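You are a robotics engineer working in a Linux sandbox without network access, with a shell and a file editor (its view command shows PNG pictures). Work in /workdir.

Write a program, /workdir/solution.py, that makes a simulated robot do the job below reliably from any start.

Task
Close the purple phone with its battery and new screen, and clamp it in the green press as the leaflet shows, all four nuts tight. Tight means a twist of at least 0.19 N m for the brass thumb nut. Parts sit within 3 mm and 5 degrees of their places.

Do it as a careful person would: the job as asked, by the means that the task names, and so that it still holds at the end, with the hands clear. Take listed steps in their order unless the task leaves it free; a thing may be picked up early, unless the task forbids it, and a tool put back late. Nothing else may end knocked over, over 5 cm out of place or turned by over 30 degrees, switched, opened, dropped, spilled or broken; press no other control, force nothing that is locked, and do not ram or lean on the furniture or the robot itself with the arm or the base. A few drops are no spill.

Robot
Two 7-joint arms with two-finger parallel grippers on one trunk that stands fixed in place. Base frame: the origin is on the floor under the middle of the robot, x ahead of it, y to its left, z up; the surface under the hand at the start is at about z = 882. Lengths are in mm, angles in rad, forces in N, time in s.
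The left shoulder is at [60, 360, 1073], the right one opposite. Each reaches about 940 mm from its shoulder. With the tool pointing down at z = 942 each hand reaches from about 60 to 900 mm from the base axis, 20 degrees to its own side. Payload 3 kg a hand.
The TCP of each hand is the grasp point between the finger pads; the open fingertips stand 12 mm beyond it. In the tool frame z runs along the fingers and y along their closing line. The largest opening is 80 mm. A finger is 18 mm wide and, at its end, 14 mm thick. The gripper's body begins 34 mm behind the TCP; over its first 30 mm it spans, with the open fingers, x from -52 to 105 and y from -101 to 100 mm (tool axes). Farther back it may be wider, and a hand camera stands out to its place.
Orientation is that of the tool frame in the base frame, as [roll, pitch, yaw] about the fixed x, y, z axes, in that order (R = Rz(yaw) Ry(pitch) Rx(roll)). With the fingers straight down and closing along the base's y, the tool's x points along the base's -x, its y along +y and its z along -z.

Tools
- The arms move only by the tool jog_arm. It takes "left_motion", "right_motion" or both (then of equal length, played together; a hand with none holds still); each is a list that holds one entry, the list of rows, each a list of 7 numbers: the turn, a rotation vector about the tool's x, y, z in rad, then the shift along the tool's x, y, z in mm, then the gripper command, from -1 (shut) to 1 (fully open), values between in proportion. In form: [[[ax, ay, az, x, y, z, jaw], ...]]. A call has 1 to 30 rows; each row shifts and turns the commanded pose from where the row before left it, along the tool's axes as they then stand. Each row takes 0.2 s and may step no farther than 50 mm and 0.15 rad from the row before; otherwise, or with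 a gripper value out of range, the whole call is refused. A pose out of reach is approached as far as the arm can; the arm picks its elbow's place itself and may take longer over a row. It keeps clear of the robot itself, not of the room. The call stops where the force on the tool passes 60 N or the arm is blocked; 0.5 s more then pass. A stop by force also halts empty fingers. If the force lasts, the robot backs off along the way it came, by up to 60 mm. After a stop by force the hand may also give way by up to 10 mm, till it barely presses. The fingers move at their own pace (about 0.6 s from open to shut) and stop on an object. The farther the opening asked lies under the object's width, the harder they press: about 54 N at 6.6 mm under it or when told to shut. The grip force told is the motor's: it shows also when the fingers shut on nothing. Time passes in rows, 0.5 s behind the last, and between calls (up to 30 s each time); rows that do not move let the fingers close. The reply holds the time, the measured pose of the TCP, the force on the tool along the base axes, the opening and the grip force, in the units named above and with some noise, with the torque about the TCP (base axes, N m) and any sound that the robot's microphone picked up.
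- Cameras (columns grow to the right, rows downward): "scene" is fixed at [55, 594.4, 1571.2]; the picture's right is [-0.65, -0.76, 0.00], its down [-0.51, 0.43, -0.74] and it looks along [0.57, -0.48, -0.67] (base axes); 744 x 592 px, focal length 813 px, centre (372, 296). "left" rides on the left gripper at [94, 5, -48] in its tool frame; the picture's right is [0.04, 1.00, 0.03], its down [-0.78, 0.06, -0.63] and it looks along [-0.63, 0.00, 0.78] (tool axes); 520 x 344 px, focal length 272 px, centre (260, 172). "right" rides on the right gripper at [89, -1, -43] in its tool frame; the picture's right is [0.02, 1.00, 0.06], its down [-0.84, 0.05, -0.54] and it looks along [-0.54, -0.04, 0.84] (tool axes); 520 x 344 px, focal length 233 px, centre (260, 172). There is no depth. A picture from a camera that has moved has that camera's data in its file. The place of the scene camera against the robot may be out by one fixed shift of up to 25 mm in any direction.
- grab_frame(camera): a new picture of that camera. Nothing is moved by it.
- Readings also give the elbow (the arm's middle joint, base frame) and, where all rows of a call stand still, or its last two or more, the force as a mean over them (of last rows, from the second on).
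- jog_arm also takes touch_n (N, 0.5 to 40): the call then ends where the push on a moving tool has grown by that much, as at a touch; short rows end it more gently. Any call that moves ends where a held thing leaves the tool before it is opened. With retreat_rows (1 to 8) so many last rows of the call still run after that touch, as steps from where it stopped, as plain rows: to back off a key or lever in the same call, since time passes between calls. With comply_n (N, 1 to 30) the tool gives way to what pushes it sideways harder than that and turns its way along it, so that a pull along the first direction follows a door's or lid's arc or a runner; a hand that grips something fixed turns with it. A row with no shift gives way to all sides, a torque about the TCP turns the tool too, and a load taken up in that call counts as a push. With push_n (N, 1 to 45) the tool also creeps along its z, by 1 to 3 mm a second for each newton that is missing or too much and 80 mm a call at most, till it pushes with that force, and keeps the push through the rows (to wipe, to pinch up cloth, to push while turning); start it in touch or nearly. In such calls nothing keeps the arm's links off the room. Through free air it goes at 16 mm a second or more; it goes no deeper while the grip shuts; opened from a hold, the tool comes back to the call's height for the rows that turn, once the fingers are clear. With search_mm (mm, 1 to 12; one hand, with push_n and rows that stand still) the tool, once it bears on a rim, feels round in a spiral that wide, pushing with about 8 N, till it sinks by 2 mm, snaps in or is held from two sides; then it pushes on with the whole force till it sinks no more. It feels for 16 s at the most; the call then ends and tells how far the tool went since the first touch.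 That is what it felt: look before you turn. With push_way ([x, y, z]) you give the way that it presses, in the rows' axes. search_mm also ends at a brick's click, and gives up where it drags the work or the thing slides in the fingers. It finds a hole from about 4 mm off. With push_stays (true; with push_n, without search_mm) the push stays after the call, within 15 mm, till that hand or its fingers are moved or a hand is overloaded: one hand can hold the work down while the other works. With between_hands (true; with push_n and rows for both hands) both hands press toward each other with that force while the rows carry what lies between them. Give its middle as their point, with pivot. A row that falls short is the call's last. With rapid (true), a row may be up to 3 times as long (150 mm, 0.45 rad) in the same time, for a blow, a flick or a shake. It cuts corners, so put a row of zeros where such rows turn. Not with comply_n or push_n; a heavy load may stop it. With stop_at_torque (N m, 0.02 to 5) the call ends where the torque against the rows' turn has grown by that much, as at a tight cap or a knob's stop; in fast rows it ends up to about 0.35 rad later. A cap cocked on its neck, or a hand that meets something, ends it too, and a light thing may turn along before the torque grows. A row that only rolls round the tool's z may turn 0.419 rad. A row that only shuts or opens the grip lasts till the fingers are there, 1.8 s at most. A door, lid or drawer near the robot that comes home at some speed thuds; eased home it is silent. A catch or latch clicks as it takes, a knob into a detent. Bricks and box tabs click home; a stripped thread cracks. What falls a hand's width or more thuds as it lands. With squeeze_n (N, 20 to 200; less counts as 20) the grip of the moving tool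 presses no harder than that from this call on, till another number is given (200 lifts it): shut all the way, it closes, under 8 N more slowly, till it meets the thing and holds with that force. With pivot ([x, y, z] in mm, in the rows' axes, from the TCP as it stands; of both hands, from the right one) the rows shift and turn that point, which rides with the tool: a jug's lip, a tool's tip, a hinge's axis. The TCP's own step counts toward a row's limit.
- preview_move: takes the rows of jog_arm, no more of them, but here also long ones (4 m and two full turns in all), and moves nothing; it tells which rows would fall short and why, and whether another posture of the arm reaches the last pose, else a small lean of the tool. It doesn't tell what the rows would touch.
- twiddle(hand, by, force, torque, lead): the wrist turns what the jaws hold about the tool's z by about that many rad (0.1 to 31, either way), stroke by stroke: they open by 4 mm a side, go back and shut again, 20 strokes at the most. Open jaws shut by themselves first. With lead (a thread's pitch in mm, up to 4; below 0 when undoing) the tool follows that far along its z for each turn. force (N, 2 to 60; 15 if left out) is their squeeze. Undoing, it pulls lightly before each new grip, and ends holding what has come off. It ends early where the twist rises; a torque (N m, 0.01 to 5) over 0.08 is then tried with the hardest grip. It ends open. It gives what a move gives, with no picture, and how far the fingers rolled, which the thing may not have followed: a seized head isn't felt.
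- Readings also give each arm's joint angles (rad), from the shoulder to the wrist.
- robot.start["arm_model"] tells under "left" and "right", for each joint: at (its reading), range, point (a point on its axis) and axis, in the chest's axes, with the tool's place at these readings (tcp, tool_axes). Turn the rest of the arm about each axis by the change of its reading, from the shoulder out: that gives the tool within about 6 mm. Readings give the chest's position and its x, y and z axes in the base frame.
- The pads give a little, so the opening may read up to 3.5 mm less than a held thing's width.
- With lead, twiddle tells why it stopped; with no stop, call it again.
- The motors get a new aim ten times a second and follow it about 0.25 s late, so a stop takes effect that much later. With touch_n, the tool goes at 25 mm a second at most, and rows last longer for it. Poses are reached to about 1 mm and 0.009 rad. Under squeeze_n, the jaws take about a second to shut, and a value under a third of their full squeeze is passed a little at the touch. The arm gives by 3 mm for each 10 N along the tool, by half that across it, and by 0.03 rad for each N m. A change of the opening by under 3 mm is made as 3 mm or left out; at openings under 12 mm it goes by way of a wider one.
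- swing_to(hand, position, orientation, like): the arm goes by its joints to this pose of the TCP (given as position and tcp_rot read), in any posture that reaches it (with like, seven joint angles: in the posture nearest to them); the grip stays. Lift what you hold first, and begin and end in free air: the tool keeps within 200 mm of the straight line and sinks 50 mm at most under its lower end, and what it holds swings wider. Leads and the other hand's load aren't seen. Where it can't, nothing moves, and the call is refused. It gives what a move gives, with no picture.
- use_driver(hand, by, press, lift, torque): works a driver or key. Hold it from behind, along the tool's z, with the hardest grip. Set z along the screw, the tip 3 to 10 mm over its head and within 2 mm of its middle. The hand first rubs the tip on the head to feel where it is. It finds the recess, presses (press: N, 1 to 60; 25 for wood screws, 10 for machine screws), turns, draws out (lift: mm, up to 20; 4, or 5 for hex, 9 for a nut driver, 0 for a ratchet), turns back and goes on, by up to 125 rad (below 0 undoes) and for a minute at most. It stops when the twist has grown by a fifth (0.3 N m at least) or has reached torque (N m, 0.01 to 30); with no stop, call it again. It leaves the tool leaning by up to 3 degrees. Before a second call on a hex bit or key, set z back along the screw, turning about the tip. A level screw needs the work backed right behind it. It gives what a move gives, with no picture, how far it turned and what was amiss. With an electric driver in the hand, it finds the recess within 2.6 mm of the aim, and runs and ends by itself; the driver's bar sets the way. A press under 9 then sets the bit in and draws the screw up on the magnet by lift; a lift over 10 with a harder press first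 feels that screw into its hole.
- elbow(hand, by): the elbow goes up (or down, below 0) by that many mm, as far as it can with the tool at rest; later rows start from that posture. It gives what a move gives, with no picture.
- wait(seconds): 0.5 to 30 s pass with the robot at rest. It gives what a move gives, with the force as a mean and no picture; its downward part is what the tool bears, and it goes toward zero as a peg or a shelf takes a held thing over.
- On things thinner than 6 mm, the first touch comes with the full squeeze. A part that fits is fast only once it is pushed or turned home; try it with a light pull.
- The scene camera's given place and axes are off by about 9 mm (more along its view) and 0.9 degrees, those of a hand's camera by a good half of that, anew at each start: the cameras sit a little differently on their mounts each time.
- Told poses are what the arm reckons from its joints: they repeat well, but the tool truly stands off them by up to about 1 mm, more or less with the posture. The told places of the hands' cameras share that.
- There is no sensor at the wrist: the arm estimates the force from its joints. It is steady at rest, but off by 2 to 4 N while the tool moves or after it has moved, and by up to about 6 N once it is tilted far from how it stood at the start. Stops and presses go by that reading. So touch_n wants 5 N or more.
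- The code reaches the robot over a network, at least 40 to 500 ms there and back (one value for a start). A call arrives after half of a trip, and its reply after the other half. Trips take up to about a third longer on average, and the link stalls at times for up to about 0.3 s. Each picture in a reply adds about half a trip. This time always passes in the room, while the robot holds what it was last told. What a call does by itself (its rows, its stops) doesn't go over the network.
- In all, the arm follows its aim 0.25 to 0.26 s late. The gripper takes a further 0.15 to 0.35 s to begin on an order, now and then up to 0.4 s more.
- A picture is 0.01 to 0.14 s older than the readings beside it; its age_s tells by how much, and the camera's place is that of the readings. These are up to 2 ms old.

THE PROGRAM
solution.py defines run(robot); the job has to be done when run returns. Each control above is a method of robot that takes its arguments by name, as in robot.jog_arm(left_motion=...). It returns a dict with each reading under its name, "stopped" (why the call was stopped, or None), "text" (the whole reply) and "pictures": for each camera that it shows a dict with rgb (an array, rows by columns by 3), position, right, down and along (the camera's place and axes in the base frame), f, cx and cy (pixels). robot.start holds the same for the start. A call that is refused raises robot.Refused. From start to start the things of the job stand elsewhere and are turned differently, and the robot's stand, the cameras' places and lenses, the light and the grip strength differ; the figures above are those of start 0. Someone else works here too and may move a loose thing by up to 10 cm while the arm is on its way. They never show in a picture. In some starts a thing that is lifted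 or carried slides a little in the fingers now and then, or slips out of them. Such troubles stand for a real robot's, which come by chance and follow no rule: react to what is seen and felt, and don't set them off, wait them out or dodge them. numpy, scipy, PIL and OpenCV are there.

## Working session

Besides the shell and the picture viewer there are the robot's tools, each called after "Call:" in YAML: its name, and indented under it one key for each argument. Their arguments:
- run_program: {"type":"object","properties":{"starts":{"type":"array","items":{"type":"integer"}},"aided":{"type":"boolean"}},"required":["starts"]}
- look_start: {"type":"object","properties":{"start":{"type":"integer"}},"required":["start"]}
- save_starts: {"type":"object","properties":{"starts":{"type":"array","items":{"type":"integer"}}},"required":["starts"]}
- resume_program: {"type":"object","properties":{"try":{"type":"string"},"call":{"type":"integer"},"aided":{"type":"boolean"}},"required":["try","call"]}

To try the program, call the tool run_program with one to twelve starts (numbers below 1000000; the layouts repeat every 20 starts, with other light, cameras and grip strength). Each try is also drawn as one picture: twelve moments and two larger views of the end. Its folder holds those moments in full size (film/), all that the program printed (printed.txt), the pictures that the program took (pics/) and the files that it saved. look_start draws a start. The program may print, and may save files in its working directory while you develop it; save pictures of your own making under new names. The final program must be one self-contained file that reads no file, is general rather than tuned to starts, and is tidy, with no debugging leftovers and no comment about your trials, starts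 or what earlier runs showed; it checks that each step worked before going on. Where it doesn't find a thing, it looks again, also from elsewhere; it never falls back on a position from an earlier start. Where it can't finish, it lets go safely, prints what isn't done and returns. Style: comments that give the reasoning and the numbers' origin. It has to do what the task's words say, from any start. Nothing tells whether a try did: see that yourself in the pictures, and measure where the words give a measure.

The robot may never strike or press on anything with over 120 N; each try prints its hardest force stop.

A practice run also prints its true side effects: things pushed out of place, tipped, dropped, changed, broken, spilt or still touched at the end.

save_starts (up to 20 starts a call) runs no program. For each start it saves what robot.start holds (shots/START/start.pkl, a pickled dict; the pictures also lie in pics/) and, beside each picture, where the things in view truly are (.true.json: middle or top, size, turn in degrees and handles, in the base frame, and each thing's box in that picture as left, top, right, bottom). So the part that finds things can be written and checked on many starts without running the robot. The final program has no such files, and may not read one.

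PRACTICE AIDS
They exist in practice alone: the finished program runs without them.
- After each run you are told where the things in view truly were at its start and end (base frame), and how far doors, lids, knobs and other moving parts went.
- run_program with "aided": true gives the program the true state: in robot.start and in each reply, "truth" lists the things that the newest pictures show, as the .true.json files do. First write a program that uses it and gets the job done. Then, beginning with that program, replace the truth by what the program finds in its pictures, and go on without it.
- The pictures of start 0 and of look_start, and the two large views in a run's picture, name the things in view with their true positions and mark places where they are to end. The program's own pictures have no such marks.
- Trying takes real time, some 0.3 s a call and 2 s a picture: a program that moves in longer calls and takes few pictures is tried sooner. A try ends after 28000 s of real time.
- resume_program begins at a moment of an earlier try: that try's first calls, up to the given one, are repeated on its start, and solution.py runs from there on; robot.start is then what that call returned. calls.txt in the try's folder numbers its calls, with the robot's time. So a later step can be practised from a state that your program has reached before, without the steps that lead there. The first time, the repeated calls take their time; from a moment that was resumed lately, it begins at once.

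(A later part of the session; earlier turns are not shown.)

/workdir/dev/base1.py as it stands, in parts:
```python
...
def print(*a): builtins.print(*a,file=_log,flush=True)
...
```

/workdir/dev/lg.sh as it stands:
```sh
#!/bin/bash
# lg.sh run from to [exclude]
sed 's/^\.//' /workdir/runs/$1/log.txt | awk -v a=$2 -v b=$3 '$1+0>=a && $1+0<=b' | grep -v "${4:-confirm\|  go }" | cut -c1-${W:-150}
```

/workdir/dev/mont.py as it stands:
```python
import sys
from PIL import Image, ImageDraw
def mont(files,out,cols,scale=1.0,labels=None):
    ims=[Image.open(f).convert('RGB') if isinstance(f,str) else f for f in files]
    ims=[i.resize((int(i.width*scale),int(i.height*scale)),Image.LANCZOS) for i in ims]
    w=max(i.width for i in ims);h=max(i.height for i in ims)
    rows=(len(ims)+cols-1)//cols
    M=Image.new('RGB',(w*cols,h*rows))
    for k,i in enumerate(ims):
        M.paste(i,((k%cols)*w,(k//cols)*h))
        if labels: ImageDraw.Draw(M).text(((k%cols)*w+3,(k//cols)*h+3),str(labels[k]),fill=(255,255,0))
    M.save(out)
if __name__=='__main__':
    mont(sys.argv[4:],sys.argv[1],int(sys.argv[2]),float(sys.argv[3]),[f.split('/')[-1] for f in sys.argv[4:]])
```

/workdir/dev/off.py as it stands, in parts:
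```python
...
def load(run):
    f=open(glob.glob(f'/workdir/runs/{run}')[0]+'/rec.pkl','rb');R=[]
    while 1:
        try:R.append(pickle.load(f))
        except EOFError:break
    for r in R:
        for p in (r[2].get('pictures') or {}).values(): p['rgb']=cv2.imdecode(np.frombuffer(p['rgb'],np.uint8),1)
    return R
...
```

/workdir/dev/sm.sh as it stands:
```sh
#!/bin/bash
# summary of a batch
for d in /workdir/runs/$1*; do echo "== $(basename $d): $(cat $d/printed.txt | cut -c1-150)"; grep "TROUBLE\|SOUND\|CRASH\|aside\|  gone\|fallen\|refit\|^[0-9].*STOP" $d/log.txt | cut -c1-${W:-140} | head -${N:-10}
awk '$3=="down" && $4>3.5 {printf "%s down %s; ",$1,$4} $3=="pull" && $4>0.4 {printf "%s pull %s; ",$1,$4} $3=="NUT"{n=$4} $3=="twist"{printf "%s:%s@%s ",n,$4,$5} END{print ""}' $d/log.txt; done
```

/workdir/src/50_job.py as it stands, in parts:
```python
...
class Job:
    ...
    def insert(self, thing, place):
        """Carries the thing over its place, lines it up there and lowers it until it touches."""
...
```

```bash
cd /workdir && cat src/40_arm.py; bash dev/sm.sh 016
```

```text
# ------------------------------------------------------------------ moving

ROW_SHIFT, ROW_TURN, ROW_ROLL = 45.0, 0.14, 0.41  # just under what one row may do


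class Arm:
    """One arm with its hand and camera."""

    def __init__(self, robot, side):
        self.robot, self.side, self.reply = robot, side, robot.start
        joints = robot.start["arm_model"][side]
        self.shoulder = shift(*np.add(robot.start["chest position"], joints["point"][0]))
        # The last joint's range, as the tool's heading less the arm's bearing.
        self.wrist_way = -np.sign(np.dot(joints["axis"][6], joints["tool_axes"][2]))
        self.twist_range = np.sort(self.wrist_way * np.array(joints["range"][6]))
        self.eye = Eye()
        self.bias = np.eye(4)  # carries this arm's told poses into the frame that both arms share
        self.opening = 80.0  # as last asked
        self.load = None  # the thing that the jaws have been shut on
        self.aim = self.pose  # rows start from the commanded pose, which is not told and so is reckoned here

    def reading(self, name):
        return np.asarray(self.reply[f"{self.side}_{name}"], float)

    @property
    def pose(self):
        rotation = Rotation.from_euler("xyz", self.reading("tcp_rot")).as_rotvec()
        return self.bias @ from_step(np.r_[self.reading("position"), rotation])

    @property
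    def width(self):
        return float(self.reading("gripper_width"))

    def bearing(self, pose):
        x, y = pose[:2, 3] - self.shoulder[:2, 3]
        return np.arctan2(y, x)

    def twist(self, pose):
        """About where the wrist stands when the tool has this pose."""
        middle = self.twist_range.mean()
        return middle + wrap(heading(pose) - self.bearing(pose) - middle)

    def wrist_room(self, pose):
        return np.ptp(self.twist_range) / 2 - abs(self.twist(pose) - self.twist_range.mean())

    def reach_room(self, pose):
        """How much farther the arm could stretch. Its links, from arm_model: 719 mm to the wrist, 88 across, 207."""
        x, y, z = inward(pose, self.shoulder[:3, 3])
        return 719 - np.hypot(np.hypot(x, y) - 88, z + 207)

    def ease(self, pose):
        """How far a place on the bench lies inside the ring that the upright hand reaches; 40 mm are plenty."""
        distance = level_distance(self.shoulder, pose)
        return min(distance - 260, 795 - distance, 40)

    def within_reach(self, pose):
        while self.reach_room(pose) < 20:
            pose = shift(*5 * unit(self.shoulder[:2, 3] - pose[:2, 3])) @ pose
        return pose

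    def look(self):
        picture = self.robot.grab_frame(camera=self.side)["pictures"][self.side]
        return Shot(picture, self.eye, self.pose, self.width, self.bias)

    def line(self, start, end, stride=ROW_SHIFT):
        """One pose for each row of a straight move. The hand turns the way that the wrist can."""
        swing = self.twist(end) + self.bearing(end) - self.twist(start) - self.bearing(start)
        lean = step_between(turn(z=swing) @ start, end)[3:]
        travel = end[:3, 3] - start[:3, 3]
        count = int(max(np.linalg.norm(travel) / stride, (abs(swing) + np.linalg.norm(lean)) / ROW_TURN)) + 1
        return [shift(*start[:3, 3] + part * travel) @ turn(z=part * swing) @ shift(*-start[:3, 3]) @ start
                @ turn(*part * lean) for part in np.arange(1, count + 1) / count]

    def play(self, path, **options):
        """Runs through the poses, a row for each. Returns why the robot stopped early, or None."""
        for first in range(0, len(path), 30):
            poses = [self.aim] + path[first:first + 30]
            steps = [step_between(start, end) for start, end in zip(poses, poses[1:])]
            rows = [np.r_[step[3:], step[:3], self.opening / 40 - 1].tolist() for step in steps]
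            try:
                self.reply = self.robot.jog_arm(**{f"{self.side}_motion": [rows]}, **options)
            except self.robot.Refused as refusal:
                raise Trouble(f"a move of the {self.side} arm was refused ({refusal})") from refusal
            self.aim = poses[-1]
            if self.reply["stopped"]:
                self.aim = self.pose
                return self.reply["stopped"]
        return None

    def go(self, *waypoints, stride=ROW_SHIFT):
        """Moves through free air."""
        path = []
        for start, end in zip((self.aim,) + waypoints, waypoints):
            path += self.line(start, end, stride) + [end]  # the row at rest lets the lagging arm catch up
        travel = np.linalg.norm(path[-1][:3, 3] - self.aim[:3, 3])
        stopped = self.play(path)
        miss = step_between(self.aim, self.pose)
        note("  go", self.side, self.aim, miss[:3], miss[3:] * 1000, level=1)
        if stopped or np.linalg.norm(miss[:3]) > 8 or np.linalg.norm(miss[3:]) > 0.06:
            self.aim = self.pose
            raise Trouble(f"the {self.side} arm did not get where it was sent ({stopped or 'it fell short'})")
        self.correct_aim(min(0.3 + travel / 200, 0.85))

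    def correct_aim(self, trust):
        """The reckoning drifts with the way gone, while a free move lands only 0.3 mm off by chance."""
        self.aim = self.aim @ from_step(step_between(self.aim, self.pose) * np.repeat([trust, 0.3], 3))

    def feel(self, *waypoints, force, stride=5.0):
        """Moves slowly and stops at a touch. Returns how far short of the last waypoint the tool stands."""
        path = []
        for start, end in zip((self.aim,) + waypoints, waypoints):
            path += self.line(start, end, stride)
        if self.play(path, touch_n=force):
            # The commanded pose is left on the line, as far along as the tool got.
            way = unit(end[:3, 3] - start[:3, 3])
            self.aim = shift(*way * (way @ (self.pose[:3, 3] - end[:3, 3]))) @ end
        return unit(end[:3, 3] - start[:3, 3]) @ (end[:3, 3] - self.pose[:3, 3])

    def straighten(self):
        """Takes the elbow, which wanders over many moves, back to where it began; the hand stays in its place."""
        with contextlib.suppress(self.robot.Refused):
            self.reply = self.robot.swing_to(hand=self.side, position=self.reading("position").tolist(),
                                             orientation=self.reading("tcp_rot").tolist(),
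                                             like=list(self.robot.start[f"{self.side}_joint angles"]))
            note("  straight", self.side, self.reading("joint angles"), step_between(self.aim, self.pose), level=1)
            self.aim = self.pose

    def set_jaws(self, opening, **options):
        self.opening = opening
        self.play([self.aim], **options)

    def roll(self, angle, sink=0.0, stride=ROW_ROLL, end=None, **options):
        """Turns about the tool's own axis, clockwise as seen from above, and sinks along it meanwhile.

        With `end`, it first steps onto the axis of that pose, at which the turn then ends.
        """
        path = [] if end is None else self.line(self.aim, end @ turn(z=-angle))
        start, count = (path or [self.aim])[-1], int(abs(angle) / stride) + 1
        path += [start @ shift(z=part * sink) @ turn(z=part * angle) for part in np.arange(1, count + 1) / count]
        stopped = self.play(path, **options)
        if abs(step_between(self.aim, self.pose)[5]) > 0.08:  # the wrist has come to its stop
            self.aim = self.pose
        return stopped

    @property
    def wrist(self):
        """The wrist's true twist."""
        return self.wrist_way * self.reading("joint angles")[6]


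== 016_start108: The phone is closed and clamped, all four nuts are tight.
0:0.25@4.58 1:0.39@4.56 2:0.58@4.63 3:0.51@4.56 0:0.36@4.59 1:0.47@4.58 
== 016_start118: The phone is closed and clamped, all four nuts are tight.
143 220   aside <378.0 69.8 909.3 h12.9 t0.2> -0.11 TRUE 504 445 889 h9 t0
224 340   aside <378.3 69.4 911.9 h13.0 t0.1> -1.07 TRUE 526 359 889 h-159 t0
0:0.02@4.82 1:0.37@5.77 2:0.39@5.91 3:0.45@5.77 0:0.47@5.88 1:0.37@5.79 2:0.66@5.92 
== 016_start122: Not done, the phone is not clamped: a phone could not be put in: the left arm did not get where it was sent (stopped in row 3 (left hand): the held th
45 60   refit pad 0.90 <576.8 150.8 969.5 h174.3 t1.2>
61 83   STOP stopped in row 2 (left hand): the held thing left the tool; the commanded pose is now the measured one
61 83 TROUBLE the left arm did not get where it was sent (stopped in row 2 (left hand): the held thing left the tool; the commanded pose is 
76 100   STOP stopped in row 3 (left hand): the held thing left the tool; the commanded pose is now the measured one
76 100 TROUBLE the left arm did not get where it was sent (stopped in row 3 (left hand): the held thing left the tool; the commanded pose is
91 118   STOP stopped in row 3 (left hand): the held thing left the tool; the commanded pose is now the measured one
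91 118 TROUBLE the left arm did not get where it was sent (stopped in row 3 (left hand): the held thing left the tool; the commanded pose is
106 134   STOP stopped in row 2 (left hand): the held thing left the tool; the commanded pose is now the measured one
106 134 TROUBLE the left arm did not get where it was sent (stopped in row 2 (left hand): the held thing left the tool; the commanded pose i
121 151   STOP stopped in row 3 (left hand): the held thing left the tool; the commanded pose is now the measured one

== 016_start129: Not done, the phone is not clamped: a nut could not be put in: the nut is not where it was.
124 163   STOP stopped in row 5 (right hand): the held thing left the tool; the commanded pose is now the measured one
124 163 TROUBLE the right arm did not get where it was sent (stopped in row 5 (right hand): the held thing left the tool; the commanded pose
215 285   refit nut 1.00 <612.2 207.7 884.4 h-9.8 t29.1>
224 302   aside <441.6 -104.8 907.0 h-13.7 t34.7> 1.65 TRUE 620 149 886 h20 t0
255 349   SOUND ['heard: thud']
255 349   STOP stopped in row 5 (left hand): the held thing left the tool; the commanded pose is now the measured one
255 349 TROUBLE the left arm did not get where it was sent (stopped in row 5 (left hand): the held thing left the tool; the commanded pose i
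270 366   refit nut 0.69 <652.0 115.2 893.6 h-84.5 t84.5>
270 366   refit nut 0.83 <654.4 100.5 890.5 h72.1 t84.4>
270 366   refit nut 0.97 <615.1 148.8 896.9 h0.8 t13.0>
```

```bash
cd /workdir && W=190 bash dev/lg.sh 016_start122 40 92 'confirm'; ls runs/016_start122 runs/016_start122/pics | head -70
```

```text
40 53   lies [0.99, 0.97] <577.0 -44.9 886.7 h175.5 t0.3> TRUE 580 -43 882 h-5 t0
41 55   short -0.32 [0.1 0.5 0.3 1.2 -4.0 -0.1] [-0.8 0.9 1.4]
42 57   gripped 57.40 57.57 18.30
43 58   go right <577.1 -44.9 909.5 h-4.5 t0.3> [-0.1 -0.1 0.4] [-2.9 -3.0 1.8]
44 60   go right <577.3 150.3 981.1 h-6.0 t0.5> [0.5 0.3 -0.2] [4.4 -1.3 -3.1]
45 60   refit pad 0.90 <576.8 150.8 969.5 h174.3 t1.2>
45 60   held 0.90 [0.1 -0.5 0.7 1.0 -10.2 2.3] 57.00 18.00 TRUE 579 153 962 h-6 t1
45 60   press False 0.94 [-0.2 -0.0 0.0 0.0 -0.0 0.5] <576.0 150.4 876.6 h-6.0 t0.7> TRUE 579 152 870 h-6 t0
46 62   go right <576.4 150.1 927.5 h-6.1 t0.3> [-0.6 0.1 0.2] [-0.7 1.9 0.2]
47 62   held 0.94 [-0.0 0.2 0.0 0.6 2.7 -2.0] 57.00 18.10 TRUE 580 152 908 h-6 t0
47 62   press False 0.95 [-0.1 -0.1 -0.0 -0.0 -0.0 0.7] <575.9 150.3 876.6 h-6.0 t0.7> TRUE 579 152 870 h-6 t0
47 62   off 0 [-0.7 0.0 0.2 0.0 -0.8 2.9]
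48 66   down -0.00 [-0.2 0.0 0.0 1.0 -0.8 0.9] [-0.3 -0.5 5.0] 57.00
50 68   go right <576.0 150.3 980.6 h-6.0 t0.3> [-0.5 -0.1 0.3] [1.0 -0.8 2.9]
51 69   go right <565.0 151.4 1012.5 h-6.0 t0.0> [0.3 -0.0 0.1] [-3.6 -0.6 3.0]
52 69   press True 0.92 [0.1 -0.0 -0.0 0.0 0.0 -0.5] <576.0 150.2 876.6 h-6.0 t0.7> TRUE 579 152 870 h-6 t0
52 69   inspect 0.98 [0.99 1.00] [0.4 0.2 -0.1 -0.7 9.2 -1.9] TRUE 579 153 884 h-6 t0
52 69 ADD phone
53 73   go right <380.0 -380.0 1196.6 h-0.0 t0.0> [-0.9 -0.2 0.9] [-1.9 1.1 0.0]
54 74   straight right [-0.1 -0.8 0.0 2.5 0.0 1.4 -0.1] [-0.3 0.2 0.1 0.0 0.0 0.0]
55 76   go left <518.3 277.9 1017.6 h-6.0 t0.0> [-0.1 -0.5 -0.7] [1.6 3.0 0.1]
56 76   grasp <546.2 279.0 900.6 h2.7 t0.1> clear 6.92 room 248.56 merit 7.85
57 78   go left <546.2 279.0 938.6 h2.7 t0.1> [-0.6 0.1 -0.3] [-1.6 -3.9 -0.2]
58 78   lies [0.6, 0.76] <526.9 278.0 888.3 h2.6 t0.4> TRUE 529 281 882 h3 t0
59 81   short -0.10 [-0.0 -0.8 0.1 1.7 -2.1 -0.5] [-0.8 0.4 1.7]
60 82   gripped 57.00 57.57 24.20
61 83   STOP stopped in row 2 (left hand): the held thing left the tool; the commanded pose is now the measured one
61 83   go left <547.1 278.1 909.1 h2.7 t0.2> [0.0 0.0 0.0] [0.0 0.0 -0.0]
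61 83 TROUBLE the left arm did not get where it was sent (stopped in row 2 (left hand): the held thing left the tool; the commanded pose is now the measured one)
63 85   go left <547.1 278.1 980.6 h2.7 t0.2> [0.2 0.1 -0.5] [0.0 -2.0 -1.0]
64 86   go left <565.1 151.3 1012.5 h-6.0 t0.0> [-0.1 -0.4 -0.0] [0.6 6.0 -2.9]
65 86   press True 0.87 [-0.1 0.1 -0.0 0.0 -0.0 0.5] <575.8 150.4 876.6 h-6.0 t0.7> TRUE 579 152 870 h-6 t0
65 86   inspect 0.36 [0.00 0.00] [0.7 0.1 -7.1 2.3 9.5 -3.4] TRUE 529 275 882 h2 t0
66 88   go left <565.2 152.0 1012.5 h-40.3 t0.0> [0.6 -0.1 0.4] [-1.6 -0.0 1.5]
67 88   press True 0.67 [-1.1 1.9 -0.0 -0.0 -0.0 -1.0] <574.9 152.4 876.6 h-6.0 t0.7> TRUE 579 152 870 h-6 t0
67 88   inspect 0.53 [0.00 0.18] [12.8 2.4 -6.6 22.7 -25.3 6.3] TRUE 529 275 882 h2 t0
67 88 ADD phone
68 90   go left <548.6 94.8 1071.3 h-6.0 t5.7> [-0.2 0.1 -0.0] [1.6 -2.0 -0.5]
69 90   found phone <526.1 273.4 887.0 h1.6 t0.0> TRUE 529 275 882 h2 t0
70 93   go left <520.3 274.0 1017.5 h-6.0 t0.0> [0.1 0.3 -0.2] [4.6 0.0 3.5]
71 93   grasp <546.1 272.9 900.5 h1.9 t0.1> clear 3.66 room 248.98 merit 6.53
72 95   go left <546.2 272.9 938.5 h1.9 t0.1> [-0.1 -0.3 -0.0] [-3.6 -4.3 -0.9]
73 95   lies [0.56, 0.76] <527.1 272.3 888.1 h2.0 t0.4> TRUE 529 275 882 h2 t0
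74 98   short -0.09 [-0.1 -0.3 0.1 -0.5 -2.6 -1.3] [-1.8 -1.1 2.4]
75 99   gripped 57.00 57.57 22.90
76 100   STOP stopped in row 3 (left hand): the held thing left the tool; the commanded pose is now the measured one
76 100   go left <547.3 272.9 910.0 h1.9 t0.2> [0.0 0.0 0.0] [-0.0 -0.0 -0.0]
76 100 TROUBLE the left arm did not get where it was sent (stopped in row 3 (left hand): the held thing left the tool; the commanded pose is now the measured one)
78 102   go left <547.3 272.9 980.6 h1.9 t0.2> [0.2 0.2 -0.1] [-0.0 -0.0 -0.0]
79 104   go left <564.0 153.4 1012.5 h-6.0 t0.0> [0.4 0.0 -0.1] [1.6 2.0 -0.5]
80 104   press True 0.85 [1.5 -1.7 0.0 0.0 0.0 1.1] <576.2 150.6 876.6 h-6.0 t0.7> TRUE 579 152 870 h-6 t0
80 104   inspect 0.36 [0.00 0.00] [0.7 -0.1 -6.9 -0.5 4.4 -3.3] TRUE 529 273 882 h2 t0
81 106   go left <565.6 152.2 1012.5 h-40.3 t0.0> [-0.4 -0.1 -0.3] [-1.6 -0.0 0.6]
82 106   press True 0.71 [-1.4 1.5 -0.0 -0.0 -0.0 -1.5] <574.9 152.2 876.6 h-6.0 t0.7> TRUE 579 152 870 h-6 t0
82 106   inspect 0.57 [0.00 0.03] [12.7 1.9 -6.8 22.3 -26.1 8.0] TRUE 529 273 882 h2 t0
82 106 ADD phone
83 108   go left <548.6 94.6 1071.3 h-6.0 t5.7> [-0.5 -0.5 0.2] [-1.9 1.0 3.0]
84 108   found phone <526.1 270.9 887.3 h1.6 t0.0> TRUE 529 273 882 h2 t0
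85 110   go left <520.2 271.5 1017.8 h-6.0 t0.0> [0.5 0.5 0.2] [0.4 -0.0 -0.9]
86 110   grasp <526.4 270.1 900.9 h2.0 t0.1> clear 0.09 room 267.30 merit 4.95
87 113   go left <526.5 270.1 938.9 h2.0 t0.1> [-0.0 -0.6 -0.1] [-1.6 0.6 -3.9]
88 113   lies [0.65, 0.72] <527.4 270.1 888.0 h2.0 t0.4> TRUE 529 273 882 h2 t0
89 115   short 0.08 [-0.2 -0.4 -0.1 -1.5 -4.9 -4.0] [0.2 -0.2 0.6]
90 117   gripped 57.00 57.57 24.10
91 118   STOP stopped in row 3 (left hand): the held thing left the tool; the commanded pose is now the measured one
91 118   go left <527.0 269.7 910.6 h1.8 t0.1> [0.0 -0.0 0.0] [0.0 0.0 -0.0]
91 118 TROUBLE the left arm did not get where it was sent (stopped in row 3 (left hand): the held thing left the tool; the commanded pose is now the measured one)
runs/016_start122:
calls.txt
film
film.png
log.txt
pics
printed.txt
rec.pkl
snap.pkl
solution.py

runs/016_start122/pics:
000_left.json
000_left.png
000_right.json
000_right.png
000_scene.json
000_scene.png
002_right.json
002_right.png
004_left.json
004_left.png
006_right.json
006_right.png
009_left.json
009_left.png
013_left.json
013_left.png
016_left.json
016_left.png
018_left.json
018_left.png
021_left.json
021_left.png
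023_left.json
023_left.png
025_left.json
025_left.png
030_right.json
030_right.png
033_right.json
033_right.png
035_right.json
035_right.png
038_right.json
038_right.png
040_right.json
040_right.png
042_right.json
042_right.png
045_right.json
045_right.png
047_right.json
047_right.png
053_right.json
053_right.png
056_right.json
056_right.png
062_right.json
062_right.png
067_left.json
067_left.png
069_left.json
069_left.png
078_left.json
078_left.png
080_left.json
080_left.png
082_left.json
082_left.png
```

```bash
cd /workdir && cat dev/off.py; cat dev/wrap.py; cat src/20_models.py
```

```text
"""offline helpers"""
import glob,pickle,sys,json,time
sys.path.insert(0,'/workdir/dev')
from mont import mont
from PIL import Image, ImageDraw
for _f in sorted(glob.glob('/workdir/src/[1-8]*.py')): exec(compile(open(_f).read(),_f,'exec'))
np.set_printoptions(precision=2,suppress=True,linewidth=220)
def note(*a,**k): pass
def toolpose(st,h):
    T=np.eye(4);T[:3,3]=st[h+'_position'];T[:3,:3]=Rotation.from_euler('xyz',st[h+'_tcp_rot']).as_matrix();return T
def mkshot(p,eye,h): return Shot(p,eye,toolpose(p['state'],h),p['state'][h+'_gripper_width'])
def tpose(t): return shift(*t['centre'][:2],t['foot_top_z'][0])@turn(z=np.radians(t['yaw']))
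MODELS=dict(press=PRESS,pad=PAD,phone=PHONE,battery=BATTERY,screen=SCREEN,plate=PLATE,spacer=SPACER,nut=NUT)
def truth(s):
    T={}
    for s in(s%20,s%20+20):
      for c in ['scene','left','right']:
        for t in json.load(open(f'/workdir/shots/{s}/pics/000_{c}.true.json'))['things']:
            if 'yaw' in t and t['name'].split()[-1] in MODELS and not any(u['name']==t['name'] and np.linalg.norm(np.subtract(u['centre'],t['centre']))<6 for u in T.values()): T[len(T)]=t
    return list(T.values())
def truescene(s):
    sc=Scene();T=truth(s);sc.things=[Thing(MODELS[t['name'].split()[-1]],tpose(t)) for t in T]
    sc.scale=[t for t in T if t['name'].endswith('press')][0]['size'][0]/176;return sc
def draw(sc,things,shot,k=2,crop=False):
    im=Image.fromarray(np.clip(shot.rgb*150,0,255).astype(np.uint8)).resize((shot.rgb.shape[1]*k,shot.rgb.shape[0]*k),Image.BICUBIC);d=ImageDraw.Draw(im);A=[]
    for t in things:
        l,a,m=sc._match_edges(t,shot,2)
        for p,e in zip((shot.pixels(outward(t.pose,l))+.5)*k-.5,m):
            d.rectangle([p[0],p[1],p[0]+1,p[1]+1],fill=(0,255,0) if abs(e)<.5 else (255,255,0) if abs(e)<1 else (255,0,255));A.append(p)
    if crop and A: A=np.array(A);im=im.crop((*(A.min(0)-25),*(A.max(0)+25)))
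    return im.rotate(180)
def load(run):
    f=open(glob.glob(f'/workdir/runs/{run}')[0]+'/rec.pkl','rb');R=[]
    while 1:
        try:R.append(pickle.load(f))
        except EOFError:break
    for r in R:
        for p in (r[2].get('pictures') or {}).values(): p['rgb']=cv2.imdecode(np.frombuffer(p['rgb'],np.uint8),1)
    return R
from replay import snapshots
def restore(R,e,after=False):
    sc=Scene();sc.scale,sc.bench,sc.back=e['scale'],e['bench'],e['back']
    for n,p,l in e['things']: t=Thing(MODELS[n.split()[-1]],p);t.loose=l;sc.things.append(t)
    th=Thing(MODELS[e['name'].split()[-1]],e['after' if after else 'before']);sc.things.append(th);eye=Eye();shots=[]
    for n,told,tool,op,err,grey in e['shots']:
        eye.error,eye.grey=err,grey;sh=Shot(list(R[n][2]['pictures'].values())[0],eye,tool,op);sh.told=told;shots.append(sh)
    return sc,th,shots
def ortho(sh,pose,L,W,z,k=6):
    g=np.stack(np.meshgrid(np.arange(-L/2,L/2,1/k),np.arange(W/2,-W/2,-1/k),[z]),-1)[:,:,0]
    return Image.fromarray(np.clip(sample(sh.rgb,sh.pixels(outward(pose,g)))*150,0,255).astype(np.uint8))
K=np.array([1,1,1,1e3,1e3,1e3])


# ======== development wrapper ========
import pickle as _pk, time as _tm, traceback as _tb
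_D = dict(t=0.0, n=0, truth=None, log=None, rec=[])
def _f(a):
    if isinstance(a, np.ndarray) and a.shape == (4, 4):
        return "<%.1f %.1f %.1f h%.1f t%.1f>" % (*a[:3, 3], np.degrees(heading(a)), np.degrees(tilt(a)))
    if isinstance(a, (np.ndarray, tuple)) and np.ndim(a): return "[" + " ".join("%.1f" % x if len(a) > 2 else "%.2f" % x for x in a) + "]"
    if isinstance(a, (float, np.floating, np.ndarray)): return "%.2f" % a
    return str(a)
def note(*a, level=0, truth=None):
    s = " ".join(map(_f, a))
    if truth is not None and _D["truth"]:
        c = [t for t in _D["truth"] if t["name"].endswith(truth.model.name.split()[-1]) and "yaw" in t]
        if c:
            t = min(c, key=lambda t: np.linalg.norm(np.r_[t["centre"][:2], t["foot_top_z"][0]] - truth.pose[:3, 3]))
            s += " TRUE %g %g %g h%g t%g" % (*t["centre"][:2], t["foot_top_z"][0], t["yaw"], t["tilt"])
    print("%s%d %.0f %s" % ("." if level else "", _D["n"], _D["t"], s), file=_D["log"], flush=True)
class _Proxy:
    def __init__(s, r):
        s._r = r; s.start = r.start; s.Refused = r.Refused; s._f = open("rec.pkl", "wb"); s._keep("start", {}, r.start)
    def _keep(s, name, k, r):
        q = dict(r)
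        if q.get("pictures"):
            q["pictures"] = {c: dict(p, rgb=cv2.imencode(".png", np.asarray(p["rgb"]))[1].tobytes()) for c, p in q["pictures"].items()}
        _pk.dump((name, k, q), s._f); s._f.flush()
    def __getattr__(s, name):
        def call(**k):
            r = getattr(s._r, name)(**k); _D["n"] += 1; _D["t"] = r.get("time", _D["t"]); _D["truth"] = r.get("truth") or _D["truth"]
            s._keep(name, k, r)
            extra = [l for l in r["text"].split("\n") if "sound" in l.lower() or "heard" in l.lower()]
            if extra: note("  SOUND", extra)
            if r.get("stopped"): note("  STOP", r["stopped"][:150], level="as was asked" in r["stopped"] or "torque grew" in r["stopped"])
            return r
        return call
_run = run
def run(robot):
    _D["log"] = open("log.txt", "w"); t0 = _tm.process_time()
    try: _run(_Proxy(robot))
    except Exception: note("CRASH", _tb.format_exc()); print("CRASH")
    note("END cpu", _tm.process_time() - t0)
import sys as _sys
_look, _fit = Arm.look, Scene.fit
def _lk(s):
    sh = _look(s); sh.n = _D["n"]; return sh
def _ft(s, th, shots, doubt, *a, **k):
    e = dict(n=_D["n"], who=_sys._getframe(1).f_code.co_name, name=th.model.name, before=th.pose, doubt=doubt, a=a, k=k, scale=s.scale, bench=s.bench, back=s.back, things=[(t.model.name, t.pose, t.loose) for t in s.things if t is not th], shots=[(x.n, x.told, x.tool, x.opening, x.eye.error, x.eye.grey) for x in shots])
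    e["share"] = q = _fit(s, th, shots, doubt, *a, **k); e["after"] = th.pose
    if "snap" not in _D: _D["snap"] = open("snap.pkl", "wb")
    _pk.dump(e, _D["snap"]); _D["snap"].flush(); return q
Arm.look, Scene.fit = _lk, _ft
# ------------------------------------------------------------------ models
# Sizes were measured in calibrated close views and are those of a kit whose
# press is 176 mm long; all parts of a kit share one scale, found at run time.
# A model's origin is the middle of its underside, x runs along its length.

# Which way the colour (red, green, blue) changes when an edge is crossed inward.
ANY, DARKER, LIGHTER = (0, 0, 0), (-1, -1, -1), (1, 0.7, 0.4)
REDDER, YELLOWER, BRASSIER = (1, -0.5, -0.5), (1, 0.5, -0.3), (0.8, 0.1, -0.7)
BLUER, GREENER, PURPLER = (0, 0.6, 1), (0, 1, 0), (0.3, -1, 0.7)


def outline(length, width, corner):
    """Points and outward normals round a rectangle with round corners (or a circle)."""
    points, normals = [], []
    spacing = np.clip(max(length, width) / 16, 1.0, 2.5)  # small marks are sharp, and so count for more
    half = np.array([length / 2 - corner, width / 2 - corner, 0])
    for quarter in range(4):
        normal, along = turn(z=quarter * np.pi / 2)[:3, :2].T
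        side = 2 * abs(along @ half)
        count = int(side / spacing)
        for place in (np.arange(count) - (count - 1) / 2) * spacing:
            points.append(normal * (half + corner) + along * place)
            normals.append(normal)
        count = int(np.ceil(min(corner, 3 + 0.4 * corner)))
        for angle in (np.arange(count) + 0.5) * np.pi / 2 / max(count, 1):
            radial = normal * np.cos(angle) + along * np.sin(angle)
            points.append((normal + along) * half + radial * corner)
            normals.append(radial)
    return np.array(points), np.array(normals)


class Model:
    """A thing's solids (which hide and obstruct), edges (to measure it) and colours (to find it)."""

    def __init__(self, name, length, width, height, symmetry):
        self.name, self.length, self.width, self.height = name, length, width, height
        self.symmetry = symmetry  # the turn after which it looks the same; 0 if it is round
        self.solids, self.patches = [], []
        self.edges = np.zeros((0, 15))

    def _add_edges(self, points, tangents, faces, least, bevel, tint):
        """An edge shows where the normal of its sight plane is within acos(least) of `faces`."""
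        columns = [points, tangents, faces, [least], [bevel], unit(np.array(tint, float)), [len(self.solids) - 1]]
        rows = np.hstack([np.broadcast_to(c, (len(points), np.shape(c)[-1])) for c in columns])
        self.edges = np.vstack([self.edges, rows])

    def block(self, x, y, length, width, low, high, corner=0.0, bevel=0.0, tint=ANY, rims=(-1, 1)):
        """An upright block, seen by its silhouette; `rims` tells which of its lower and upper rim show."""
        middle = np.array([x, y, (low + high) / 2])
        half = np.array([length, width, high - low]) / 2
        self.solids.append((middle, half, corner))
        points, normals = outline(length, width, corner)
        heights = np.outer(np.arange(1.5 + bevel - half[2], half[2] - 1 - bevel, 2.0), UP)
        for way in (1, -1):
            for rim in rims:
                axis = middle + points - normals * bevel + UP * rim * (half[2] - bevel)
                self._add_edges(axis, way * np.cross(UP, normals), unit(normals + rim * UP), 0.707, bevel, tint)
            for signs in np.array([[1, 1, 0], [1, -1, 0], [-1, 1, 0], [-1, -1, 0]]):
                self._add_edges(middle + signs * (half - corner) + heights, way * UP, unit(signs), 0.707, corner, tint)

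    def mark(self, x, y, length, width, height, corner=0.0, tint=ANY, sunk=False):
        """The border of a flat patch or of a hole, seen from above; if it is sunk, only its far side shows."""
        points, normals = outline(length, width, corner)
        faces, least = (unit(normals + UP), 0.6) if sunk else (normals, 0.15)
        self._add_edges(points + [x, y, height], np.cross(UP, normals), faces, least, 0, tint)

    def paint(self, colour, weight, x, y, length, width, height, corner=0.0, band=None):
        """A patch (or a band inside its border) that has this colour, or lacks it if the weight is negative."""
        grid = (np.outer(np.arange(1, 3000), [0.754878, 0.569840]) % 1 - 0.5) * [length, width]  # an even scatter
        depth = -rounded_distance(grid, np.array([length, width]) / 2, corner)
        grid = grid[(depth > 0) & (depth < (band or np.inf))][:100]
        self.patches.append((colour, weight, np.c_[grid + [x, y], np.full(len(grid), height)]))


def rounded_distance(points, half, corner):
    """Signed distance in the plane from a rectangle with round corners."""
    beyond = np.abs(points) - half + corner
    return np.linalg.norm(np.maximum(beyond, 0), axis=-1) + np.minimum(beyond.max(-1), 0) - corner


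MAT, PEDESTAL = 5.0, 12.0  # the small parts lie on a mat, each flat one on a pedestal of its own
BASE_TOP, GUIDE_TOP, STUD_TOP = 14.0, 35.0, 59.2
STUDS = np.array([[-72.0, 43.0], [72.0, -43.0], [-72.0, -43.0], [72.0, 43.0]])  # crosswise
BAY_MIDDLE, BAY_FLOOR = 10.5, 2.8  # the battery's bay in the phone
HANDLE_WIDTH, HANDLE_TOP = 19.8, 34.0


def press_model():
    model = Model("press", 176, 112, BASE_TOP, 2 * np.pi)
    model.block(0, 0, 175.8, 111.5, 0, BASE_TOP, corner=6.2, bevel=1.0, tint=DARKER, rims=(1,))
    model.mark(79.55, 0, 11.4, 48.4, 13.8, tint=YELLOWER)
    for x, y in STUDS:
        model.block(np.sign(x) * 68.54, np.sign(y) * 26.04, 4.24, 16.2, BASE_TOP, 33, tint=LIGHTER, rims=(-1,))
        model.block(np.sign(x) * 62.56, np.sign(y) * 32.02, 16.2, 4.24, BASE_TOP, 33, tint=LIGHTER, rims=(-1,))
        model.block(x, y, 7.45, 7.45, 26, 44, corner=3.72, rims=())
        model.block(x, y, 8, 8, 44, STUD_TOP, corner=4, bevel=1.2, rims=(1,))
    model.paint("green", 0.5, 0, 0, 174, 110, BASE_TOP, band=18)
    model.paint("green", -0.5, 0, 0, 204, 140, BASE_TOP, band=8)
    model.paint("green", 0.2, 0, 0, 100, 60, BASE_TOP)
    model.paint("yellow", 0.3, 79.5, 0, 9, 30, BASE_TOP)
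    return model


def pad_model():
    model = Model("pad", 132, 59, 6, np.pi)
    model.block(0, 0, 132.3, 59.2, 0, 6, corner=4.9, bevel=1.0, tint=REDDER)
    model.paint("red", 1, 0, 0, 132, 59, 6)
    model.paint("red", -0.8, 0, 0, 150, 77, 6, band=6)
    return model


def phone_model():
    model = Model("phone", 132, 59, 7.6, 2 * np.pi)
    model.block(0, 0, 132.25, 59.25, 0.4, 7.6, corner=5.4, bevel=0.2, tint=PURPLER)
    model.mark(0, 0, 129.25, 56.05, 7.6, corner=3.7, tint=DARKER, sunk=True)  # inside of the rim
    model.mark(-43.05, 0, 40.75, 53.7, 4.8, corner=2, tint=BLUER, sunk=True)  # the two boards
    model.mark(53.85, 0, 19.35, 53.7, 5.8, corner=2, tint=GREENER, sunk=True)
    model.mark(-41.05, 7.0, 22.05, 30.25, 6.15, tint=LIGHTER)  # the shield on the blue board
    model.paint("purple", 0.25, 0, 0, 132, 59, 8, band=2)
    model.paint("dark", 0.3, BAY_MIDDLE, 0, 62, 50, 5)
    model.paint("green", 0.3, 54, 0, 18, 52, 5)
    model.paint("pale", 0.15, -41.8, 7.3, 21, 29, 6)
    return model


def battery_model():
    model = Model("battery", 62, 50, 4, 2 * np.pi)
    model.block(0, 0, 62, 50.4, 0, 4, corner=2.3, bevel=1.0, rims=(1,))  # its sides mirror the ground: no lower rim
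    model.mark(14.65, -15.1, 22.7, 10.0, 4.0, tint=LIGHTER)  # the bar code
    model.mark(-26.85, 0, 7.1, 47.7, 4.0, tint=DARKER)  # the black strip and the gold contact on it
    model.mark(-27.05, 13.95, 5.5, 12.4, 4.2, tint=YELLOWER)
    model.paint("pale", 0.3, 4, 0, 52, 48, 4)
    model.paint("dark", 0.35, -26.5, -8, 6, 30, 4)
    model.paint("yellow", 0.35, -26.5, 13.9, 5, 12, 4)
    model.paint("yellow", -0.5, -26.5, 13.9, 19, 26, 4, band=4)
    model.paint("dark", -0.5, 4, 0, 50, 46, 4)
    return model


def screen_model():
    model = Model("screen", 131.6, 58.4, 3, 2 * np.pi)
    model.block(0, 0, 131.65, 58.4, 0, 3, corner=4.9, bevel=0.4, tint=DARKER, rims=(1,))
    model.mark(58.05, 18.1, 12.5, 12.6, 3, tint=BLUER)  # the tab
    model.mark(-62.55, 0, 2.5, 16.6, 3.1, tint=LIGHTER)  # the earpiece
    model.paint("dark", 0.45, 0, 0, 130, 57, 2.4)
    model.paint("dark", -0.4, 0, 0, 148, 75, 2.4, band=5)
    model.paint("blue", 0.3, 57.7, 18.6, 11, 11, 2.4)
    model.paint("dark", 0.25, 57.7, -10, 14, 36, 2.4)
    model.paint("blue", -0.5, -8, 0, 112, 55, 2.4)
    return model


def plate_model():
    model = Model("pressure plate", 168, 108, 8, np.pi)
    model.block(0, 0, 168.1, 108.2, 0.3, 7.7, corner=1.3, bevel=0.3)
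    for x, y in STUDS:
        model.mark(x, y, 9.5, 9.5, 7.7, corner=4.75)
    model.block(0, 0, 63.5, HANDLE_WIDTH, 7.7, HANDLE_TOP, corner=3.2, bevel=3.2, tint=DARKER)
    model.paint("pale", 0.5, 0, 0, 166, 106, 8, band=22)
    model.paint("pale", -0.15, 0, 0, 186, 126, 8, band=7)
    model.paint("dark", 0.25, 0, 0, 58, 18, HANDLE_TOP)
    model.paint("dark", 0.25, 0, 0, 58, 18, 10)
    return model


def spacer_model():
    model = Model("spacer", 20, 20, 8, 0)
    model.block(0, 0, 20.2, 20.2, 0, 8, corner=10.1, tint=LIGHTER)
    model.mark(0, 0, 8.7, 8.7, 8, corner=4.35, tint=DARKER)
    model.paint("white", 1.9, 0, 0, 19, 19, 8, corner=9.5, band=4.5)  # the weights sum to 0: only contrast counts
    model.paint("white", -0.7, 0, 0, 6, 6, 8, corner=3)
    model.paint("white", -1.2, 0, 0, 35, 35, 5, corner=17.5, band=4)
    return model


def nut_model():
    model = Model("nut", 27.6, 27.6, 14, 0)  # twelve-sided: 28 over the corners, 27 over the flats
    model.block(0, 0, 15.5, 15.5, 0, 4.5, corner=7.75, tint=BRASSIER, rims=(-1,))  # the collar
    model.block(0, 0, 27.4, 27.4, 4.5, 14, corner=13.7, tint=BRASSIER)
    model.mark(0, 0, 8.2, 8.2, 14, corner=4.1, tint=DARKER)
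    model.paint("yellow", 1, 0, 0, 26, 26, 14, corner=13, band=8)
    model.paint("yellow", -1, 0, 0, 48, 48, 9, corner=24, band=4)
    return model


def pedestal_model(part):
    """Its origin is on its top, where the part lay."""
    model = Model("pedestal", part.length, part.width, PEDESTAL, np.pi)
    model.block(0, 0, 0.85 * part.length, 0.8 * part.width, -PEDESTAL, 0)
    return model


PRESS, PAD, PHONE, BATTERY = press_model(), pad_model(), phone_model(), battery_model()
SCREEN, PLATE, SPACER, NUT = screen_model(), plate_model(), spacer_model(), nut_model()
KIT = {PRESS: 1, PAD: 2, PHONE: 1, SCREEN: 1, PLATE: 1, BATTERY: 1, NUT: 4, SPACER: 4}
PEDESTALS = {part: pedestal_model(part) for part in (PAD, PHONE, BATTERY, SCREEN, PLATE)}


class Thing:
    """One part, with the pose in which it was last seen."""

    def __init__(self, model, pose):
        self.model, self.pose = model, pose
        self.loose = True  # neither in a hand nor in the press
        self.grasp, self.span = None, None  # the tool's pose in its frame, and its size between the fingers
        self.turned = 0.0  # how far a nut has been screwed on
```

```bash
cd /workdir && ls runs/016_start122/pics/*.png | sed -n 1,60p | xargs -n1 basename | tr '\n' ' '; sed -n 55,66p runs/016_start122/calls.txt | cut -c1-200; cat dev/mont.py; cat > tmp/v.py <<'E'
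import sys; sys.path.insert(0,'/workdir/dev')
from off import *
R=load('016_start122')
ims=[]
for n in (56,58,71,73):
    p=list(R[n][2]['pictures'].values())[0]
    ims.append(Image.fromarray(p['rgb']).rotate(180).resize((740,490),Image.BICUBIC))
M=Image.new('RGB',(1480,980))
for i,im in enumerate(ims): M.paste(im,(740*(i%2),490*(i//2)))
M.save('tmp/a.png')
for n in (56,58,59,60,61,62,65):
    r=R[n][2]
    print(n,R[n][0],r['left_position'],r['left_ft_force'],r['left_ft_torque'],r['left_gripper_width'],r['left_finger_force'],[ (t['name'],t['centre'],t['size'],t['yaw'],t['tilt']) for t in r.get('truth',[]) if 'phone' in t['name'] and 'yaw' in t])
E
rm -f tmp/a.png; python tmp/v.py
```

```text
000_left.png 000_right.png 000_scene.png 002_right.png 004_left.png 006_right.png 009_left.png 013_left.png 016_left.png 018_left.png 021_left.png 023_left.png 025_left.png 030_right.png 033_right.png 035_right.png 038_right.png 040_right.png 042_right.png 045_right.png 047_right.png 053_right.png 056_right.png 062_right.png 067_left.png 069_left.png 078_left.png 080_left.png 082_left.png 085_left.png 087_left.png 096_left.png 098_left.png 100_left.png 103_left.png 105_left.png 113_left.png 116_left.png 118_left.png 120_left.png 122_left.png 130_left.png 133_left.png 135_left.png 137_left.png 139_left.png 147_left.png 150_left.png 152_left.png 154_left.png 156_left.png 164_left.png 166_left.png 169_left.png 171_left.png 173_left.png 181_left.png 183_left.png 185_left.png 187_left.png 55 76.2 s jog_arm
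56 76.2 s grab_frame
57 78.1 s jog_arm
58 78.2 s grab_frame
59 80.6 s jog_arm
60 82.0 s jog_arm
61 82.7 s jog_arm
62 83.9 s jog_arm
63 85.0 s jog_arm
64 86.4 s jog_arm
65 86.5 s grab_frame
66 88.4 s jog_arm
import sys
from PIL import Image, ImageDraw
def mont(files,out,cols,scale=1.0,labels=None):
    ims=[Image.open(f).convert('RGB') if isinstance(f,str) else f for f in files]
    ims=[i.resize((int(i.width*scale),int(i.height*scale)),Image.LANCZOS) for i in ims]
    w=max(i.width for i in ims);h=max(i.height for i in ims)
    rows=(len(ims)+cols-1)//cols
    M=Image.new('RGB',(w*cols,h*rows))
    for k,i in enumerate(ims):
        M.paste(i,((k%cols)*w,(k//cols)*h))
        if labels: ImageDraw.Draw(M).text(((k%cols)*w+3,(k//cols)*h+3),str(labels[k]),fill=(255,255,0))
    M.save(out)
if __name__=='__main__':
    mont(sys.argv[4:],sys.argv[1],int(sys.argv[2]),float(sys.argv[3]),[f.split('/')[-1] for f in sys.argv[4:]])Traceback (most recent call last):
  File "/workdir/tmp/v.py", line 13, in <module>
    print(n,R[n][0],r['left_position'],r['left_ft_force'],r['left_ft_torque'],r['left_gripper_width'],r['left_finger_force'],[ (t['name'],t['centre'],t['size'],t['yaw'],t['tilt']) for t in r.get('truth',[]) if 'phone' in t['name'] and 'yaw' in t])
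                    ~^^^^^^^^^^^^^^^^^
KeyError: 'left_position'
```

View /workdir/tmp/a.png

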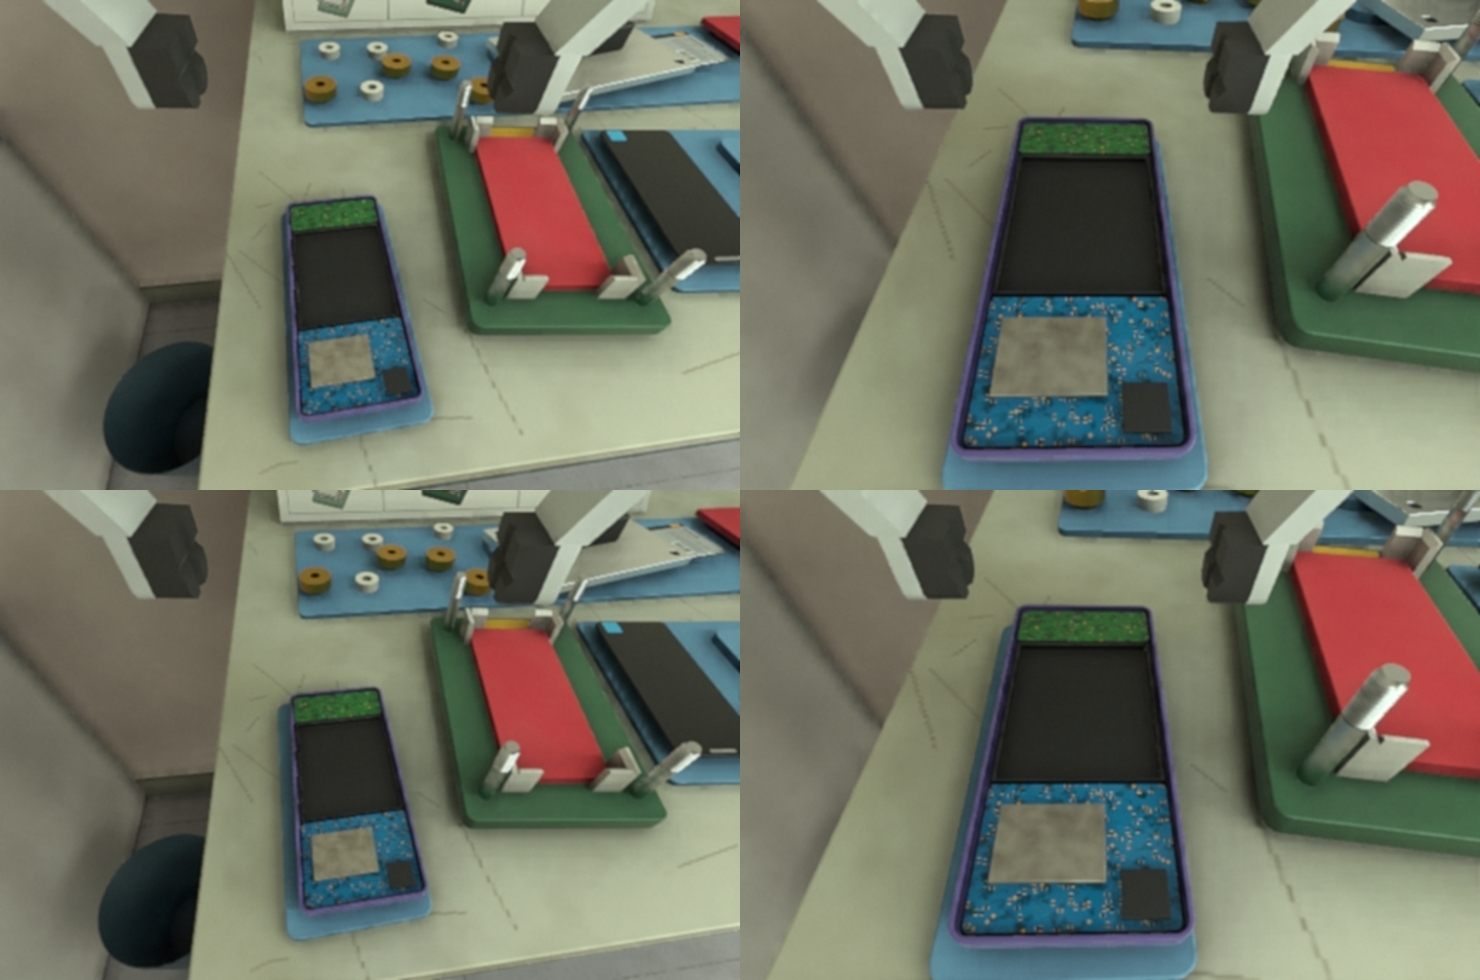

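```bash
cd /workdir && W=170 bash dev/lg.sh 016_start122 0 39 'confirm\|  go \|found'; cat dev/st.py; for d in runs/01[346]*; do echo -n "$(basename $d) "; grep -m1 "  press .*TRUE" $d/log.txt | sed 's/.*</</'; done
```

```text
10 10   straight right [-0.1 -0.8 -0.0 2.4 -0.0 1.5 -0.1] [-0.4 0.6 0.3 0.0 -0.0 0.0]
12 11   cal 0.83 [-0.5 -0.1 0.0 0.8 -2.6 -0.5] 97.00 <579.2 146.8 867.5 h-5.9 t0.1>
14 15   cal 0.59 [-1.4 0.2 -3.0 20.1 2.2 13.8] 97.59 <574.1 148.2 868.2 h-6.7 t0.9>
16 18   cal 0.65 [4.7 8.6 -23.6 13.4 -6.5 -0.2] 97.53 <578.8 152.2 890.2 h-6.0 t0.9>
18 21   cal 0.68 [0.7 3.9 -9.9 14.5 5.0 -10.2] 96.57 <576.0 150.8 878.5 h-5.4 t0.8>
20 23   cal 0.71 [0.9 3.1 -10.1 12.2 2.2 0.5] 97.36 <576.1 150.3 876.4 h-6.0 t0.8>
22 24   cal 0.73 [1.1 2.7 -10.8 9.5 1.9 1.3] 97.58 <576.2 150.4 876.6 h-6.0 t0.7>
24 28   straight left [-0.1 -0.7 -0.2 2.4 -0.1 1.5 -0.3] [-0.1 0.0 0.2 -0.0 0.0 -0.0]
26 32   cal 0.95 [-1.2 1.8 -13.0 11.4 1.4 -1.4] 97.58 <576.0 150.2 876.5 h-6.2 t0.7>
28 36   cal 0.96 [0.9 2.2 -11.7 -1.0 -2.9 12.6] 97.58 <580.8 150.7 876.3 h-6.9 t0.3>
30 38   cal 0.96 [0.8 2.3 -11.5 -0.7 -2.1 9.1] 97.58 <580.9 150.9 876.2 h-6.7 t0.1>
32 41   cal 0.93 [0.8 2.2 -10.0 -3.1 3.7 -7.0] 97.58 <580.2 152.2 875.1 h-5.7 t0.2>
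34 43   cal 0.93 [1.8 1.7 -8.8 -2.3 0.6 -1.7] 97.58 <579.9 152.3 873.6 h-6.1 t0.2>
36 44   cal 0.93 [2.2 1.2 -7.9 -2.2 -0.5 -1.0] 97.58 <579.8 152.3 872.5 h-6.1 t0.2>
36 44   bias [3.4 2.2 -4.0 -2.0 -13.4 -1.6]
36 44 back <834.7 20.7 0.0 h1.4 t0.0> 363.00 [-255.2 136.1 876.6]
36 44 survey missing {'spacer': 1}
36 44 ADD pad
38 51   grasp <577.0 -44.9 899.0 h-4.5 t0.1> clear 12.63 room 225.30 merit 9.97
import glob,re,sys,collections,numpy as np
np.set_printoptions(precision=2,suppress=True,linewidth=200)
D=collections.defaultdict(list)
for f in sorted(glob.glob(f'/workdir/runs/{sys.argv[1]}*/log.txt')):
    cur='';s=f.split('start')[1].split('/')[0]
    for l in open(f):
        w=l.split()
        if len(w)<3: continue
        if w[2]=='ADD': cur=w[-1]
        if w[2] in sys.argv[2:]:
            v=[float(x) for x in re.findall(r'-?\d+\.?\d*',' '.join(w[3:]))]
            if w[2]=='lies':
                if len(v)<10: continue
                v=list(np.subtract(v[:3],v[5:8]))
            if w[2]=='gripped': v=[v[0]-v[1]]
            if w[2] in('held','press','cal'): v=v[:7]
            if w[2] in('short','down','felt'): v=v[:1]
            if w[2]=='inspect': v=v[:9]
            if w[2]=='cal' and w[0][0]=='.': continue
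            if w[2]=='grasp': v=[float(w[-3]),float(w[-1])]
            D[w[2],cur].append((s,w[0],v))
for k in sorted(D):
    V=np.array([v for _,_,v in D[k]]);print(*k,len(V),'med',np.median(V,0),'min',V.min(0),'max',V.max(0))
013_start101 013_start102 013_start103 013_start104 013_start105 013_start108 013_start109 013_start111 013_start113 013_start116 013_start118 013_start119 014_start102 <579.2 152.9 870.0 h-6.0 t0.1> TRUE 579 152 870 h-6 t0
014_start109 <456.7 120.5 882.3 h-13.8 t0.3> TRUE 456 121 882 h-14 t0
014_start118 <360.5 277.6 885.2 h13.0 t0.2> TRUE 360 277 884 h13 t0
016_start108 <414.6 86.1 871.3 h11.5 t0.2> TRUE 415 86 872 h11 t0
016_start118 <360.4 277.6 885.6 h13.0 t0.1> TRUE 360 277 884 h13 t0
016_start122 <576.0 150.4 876.6 h-6.0 t0.7> TRUE 579 152 870 h-6 t0
016_start129 <456.5 120.8 882.3 h-13.7 t0.1> TRUE 456 121 882 h-14 t0
```

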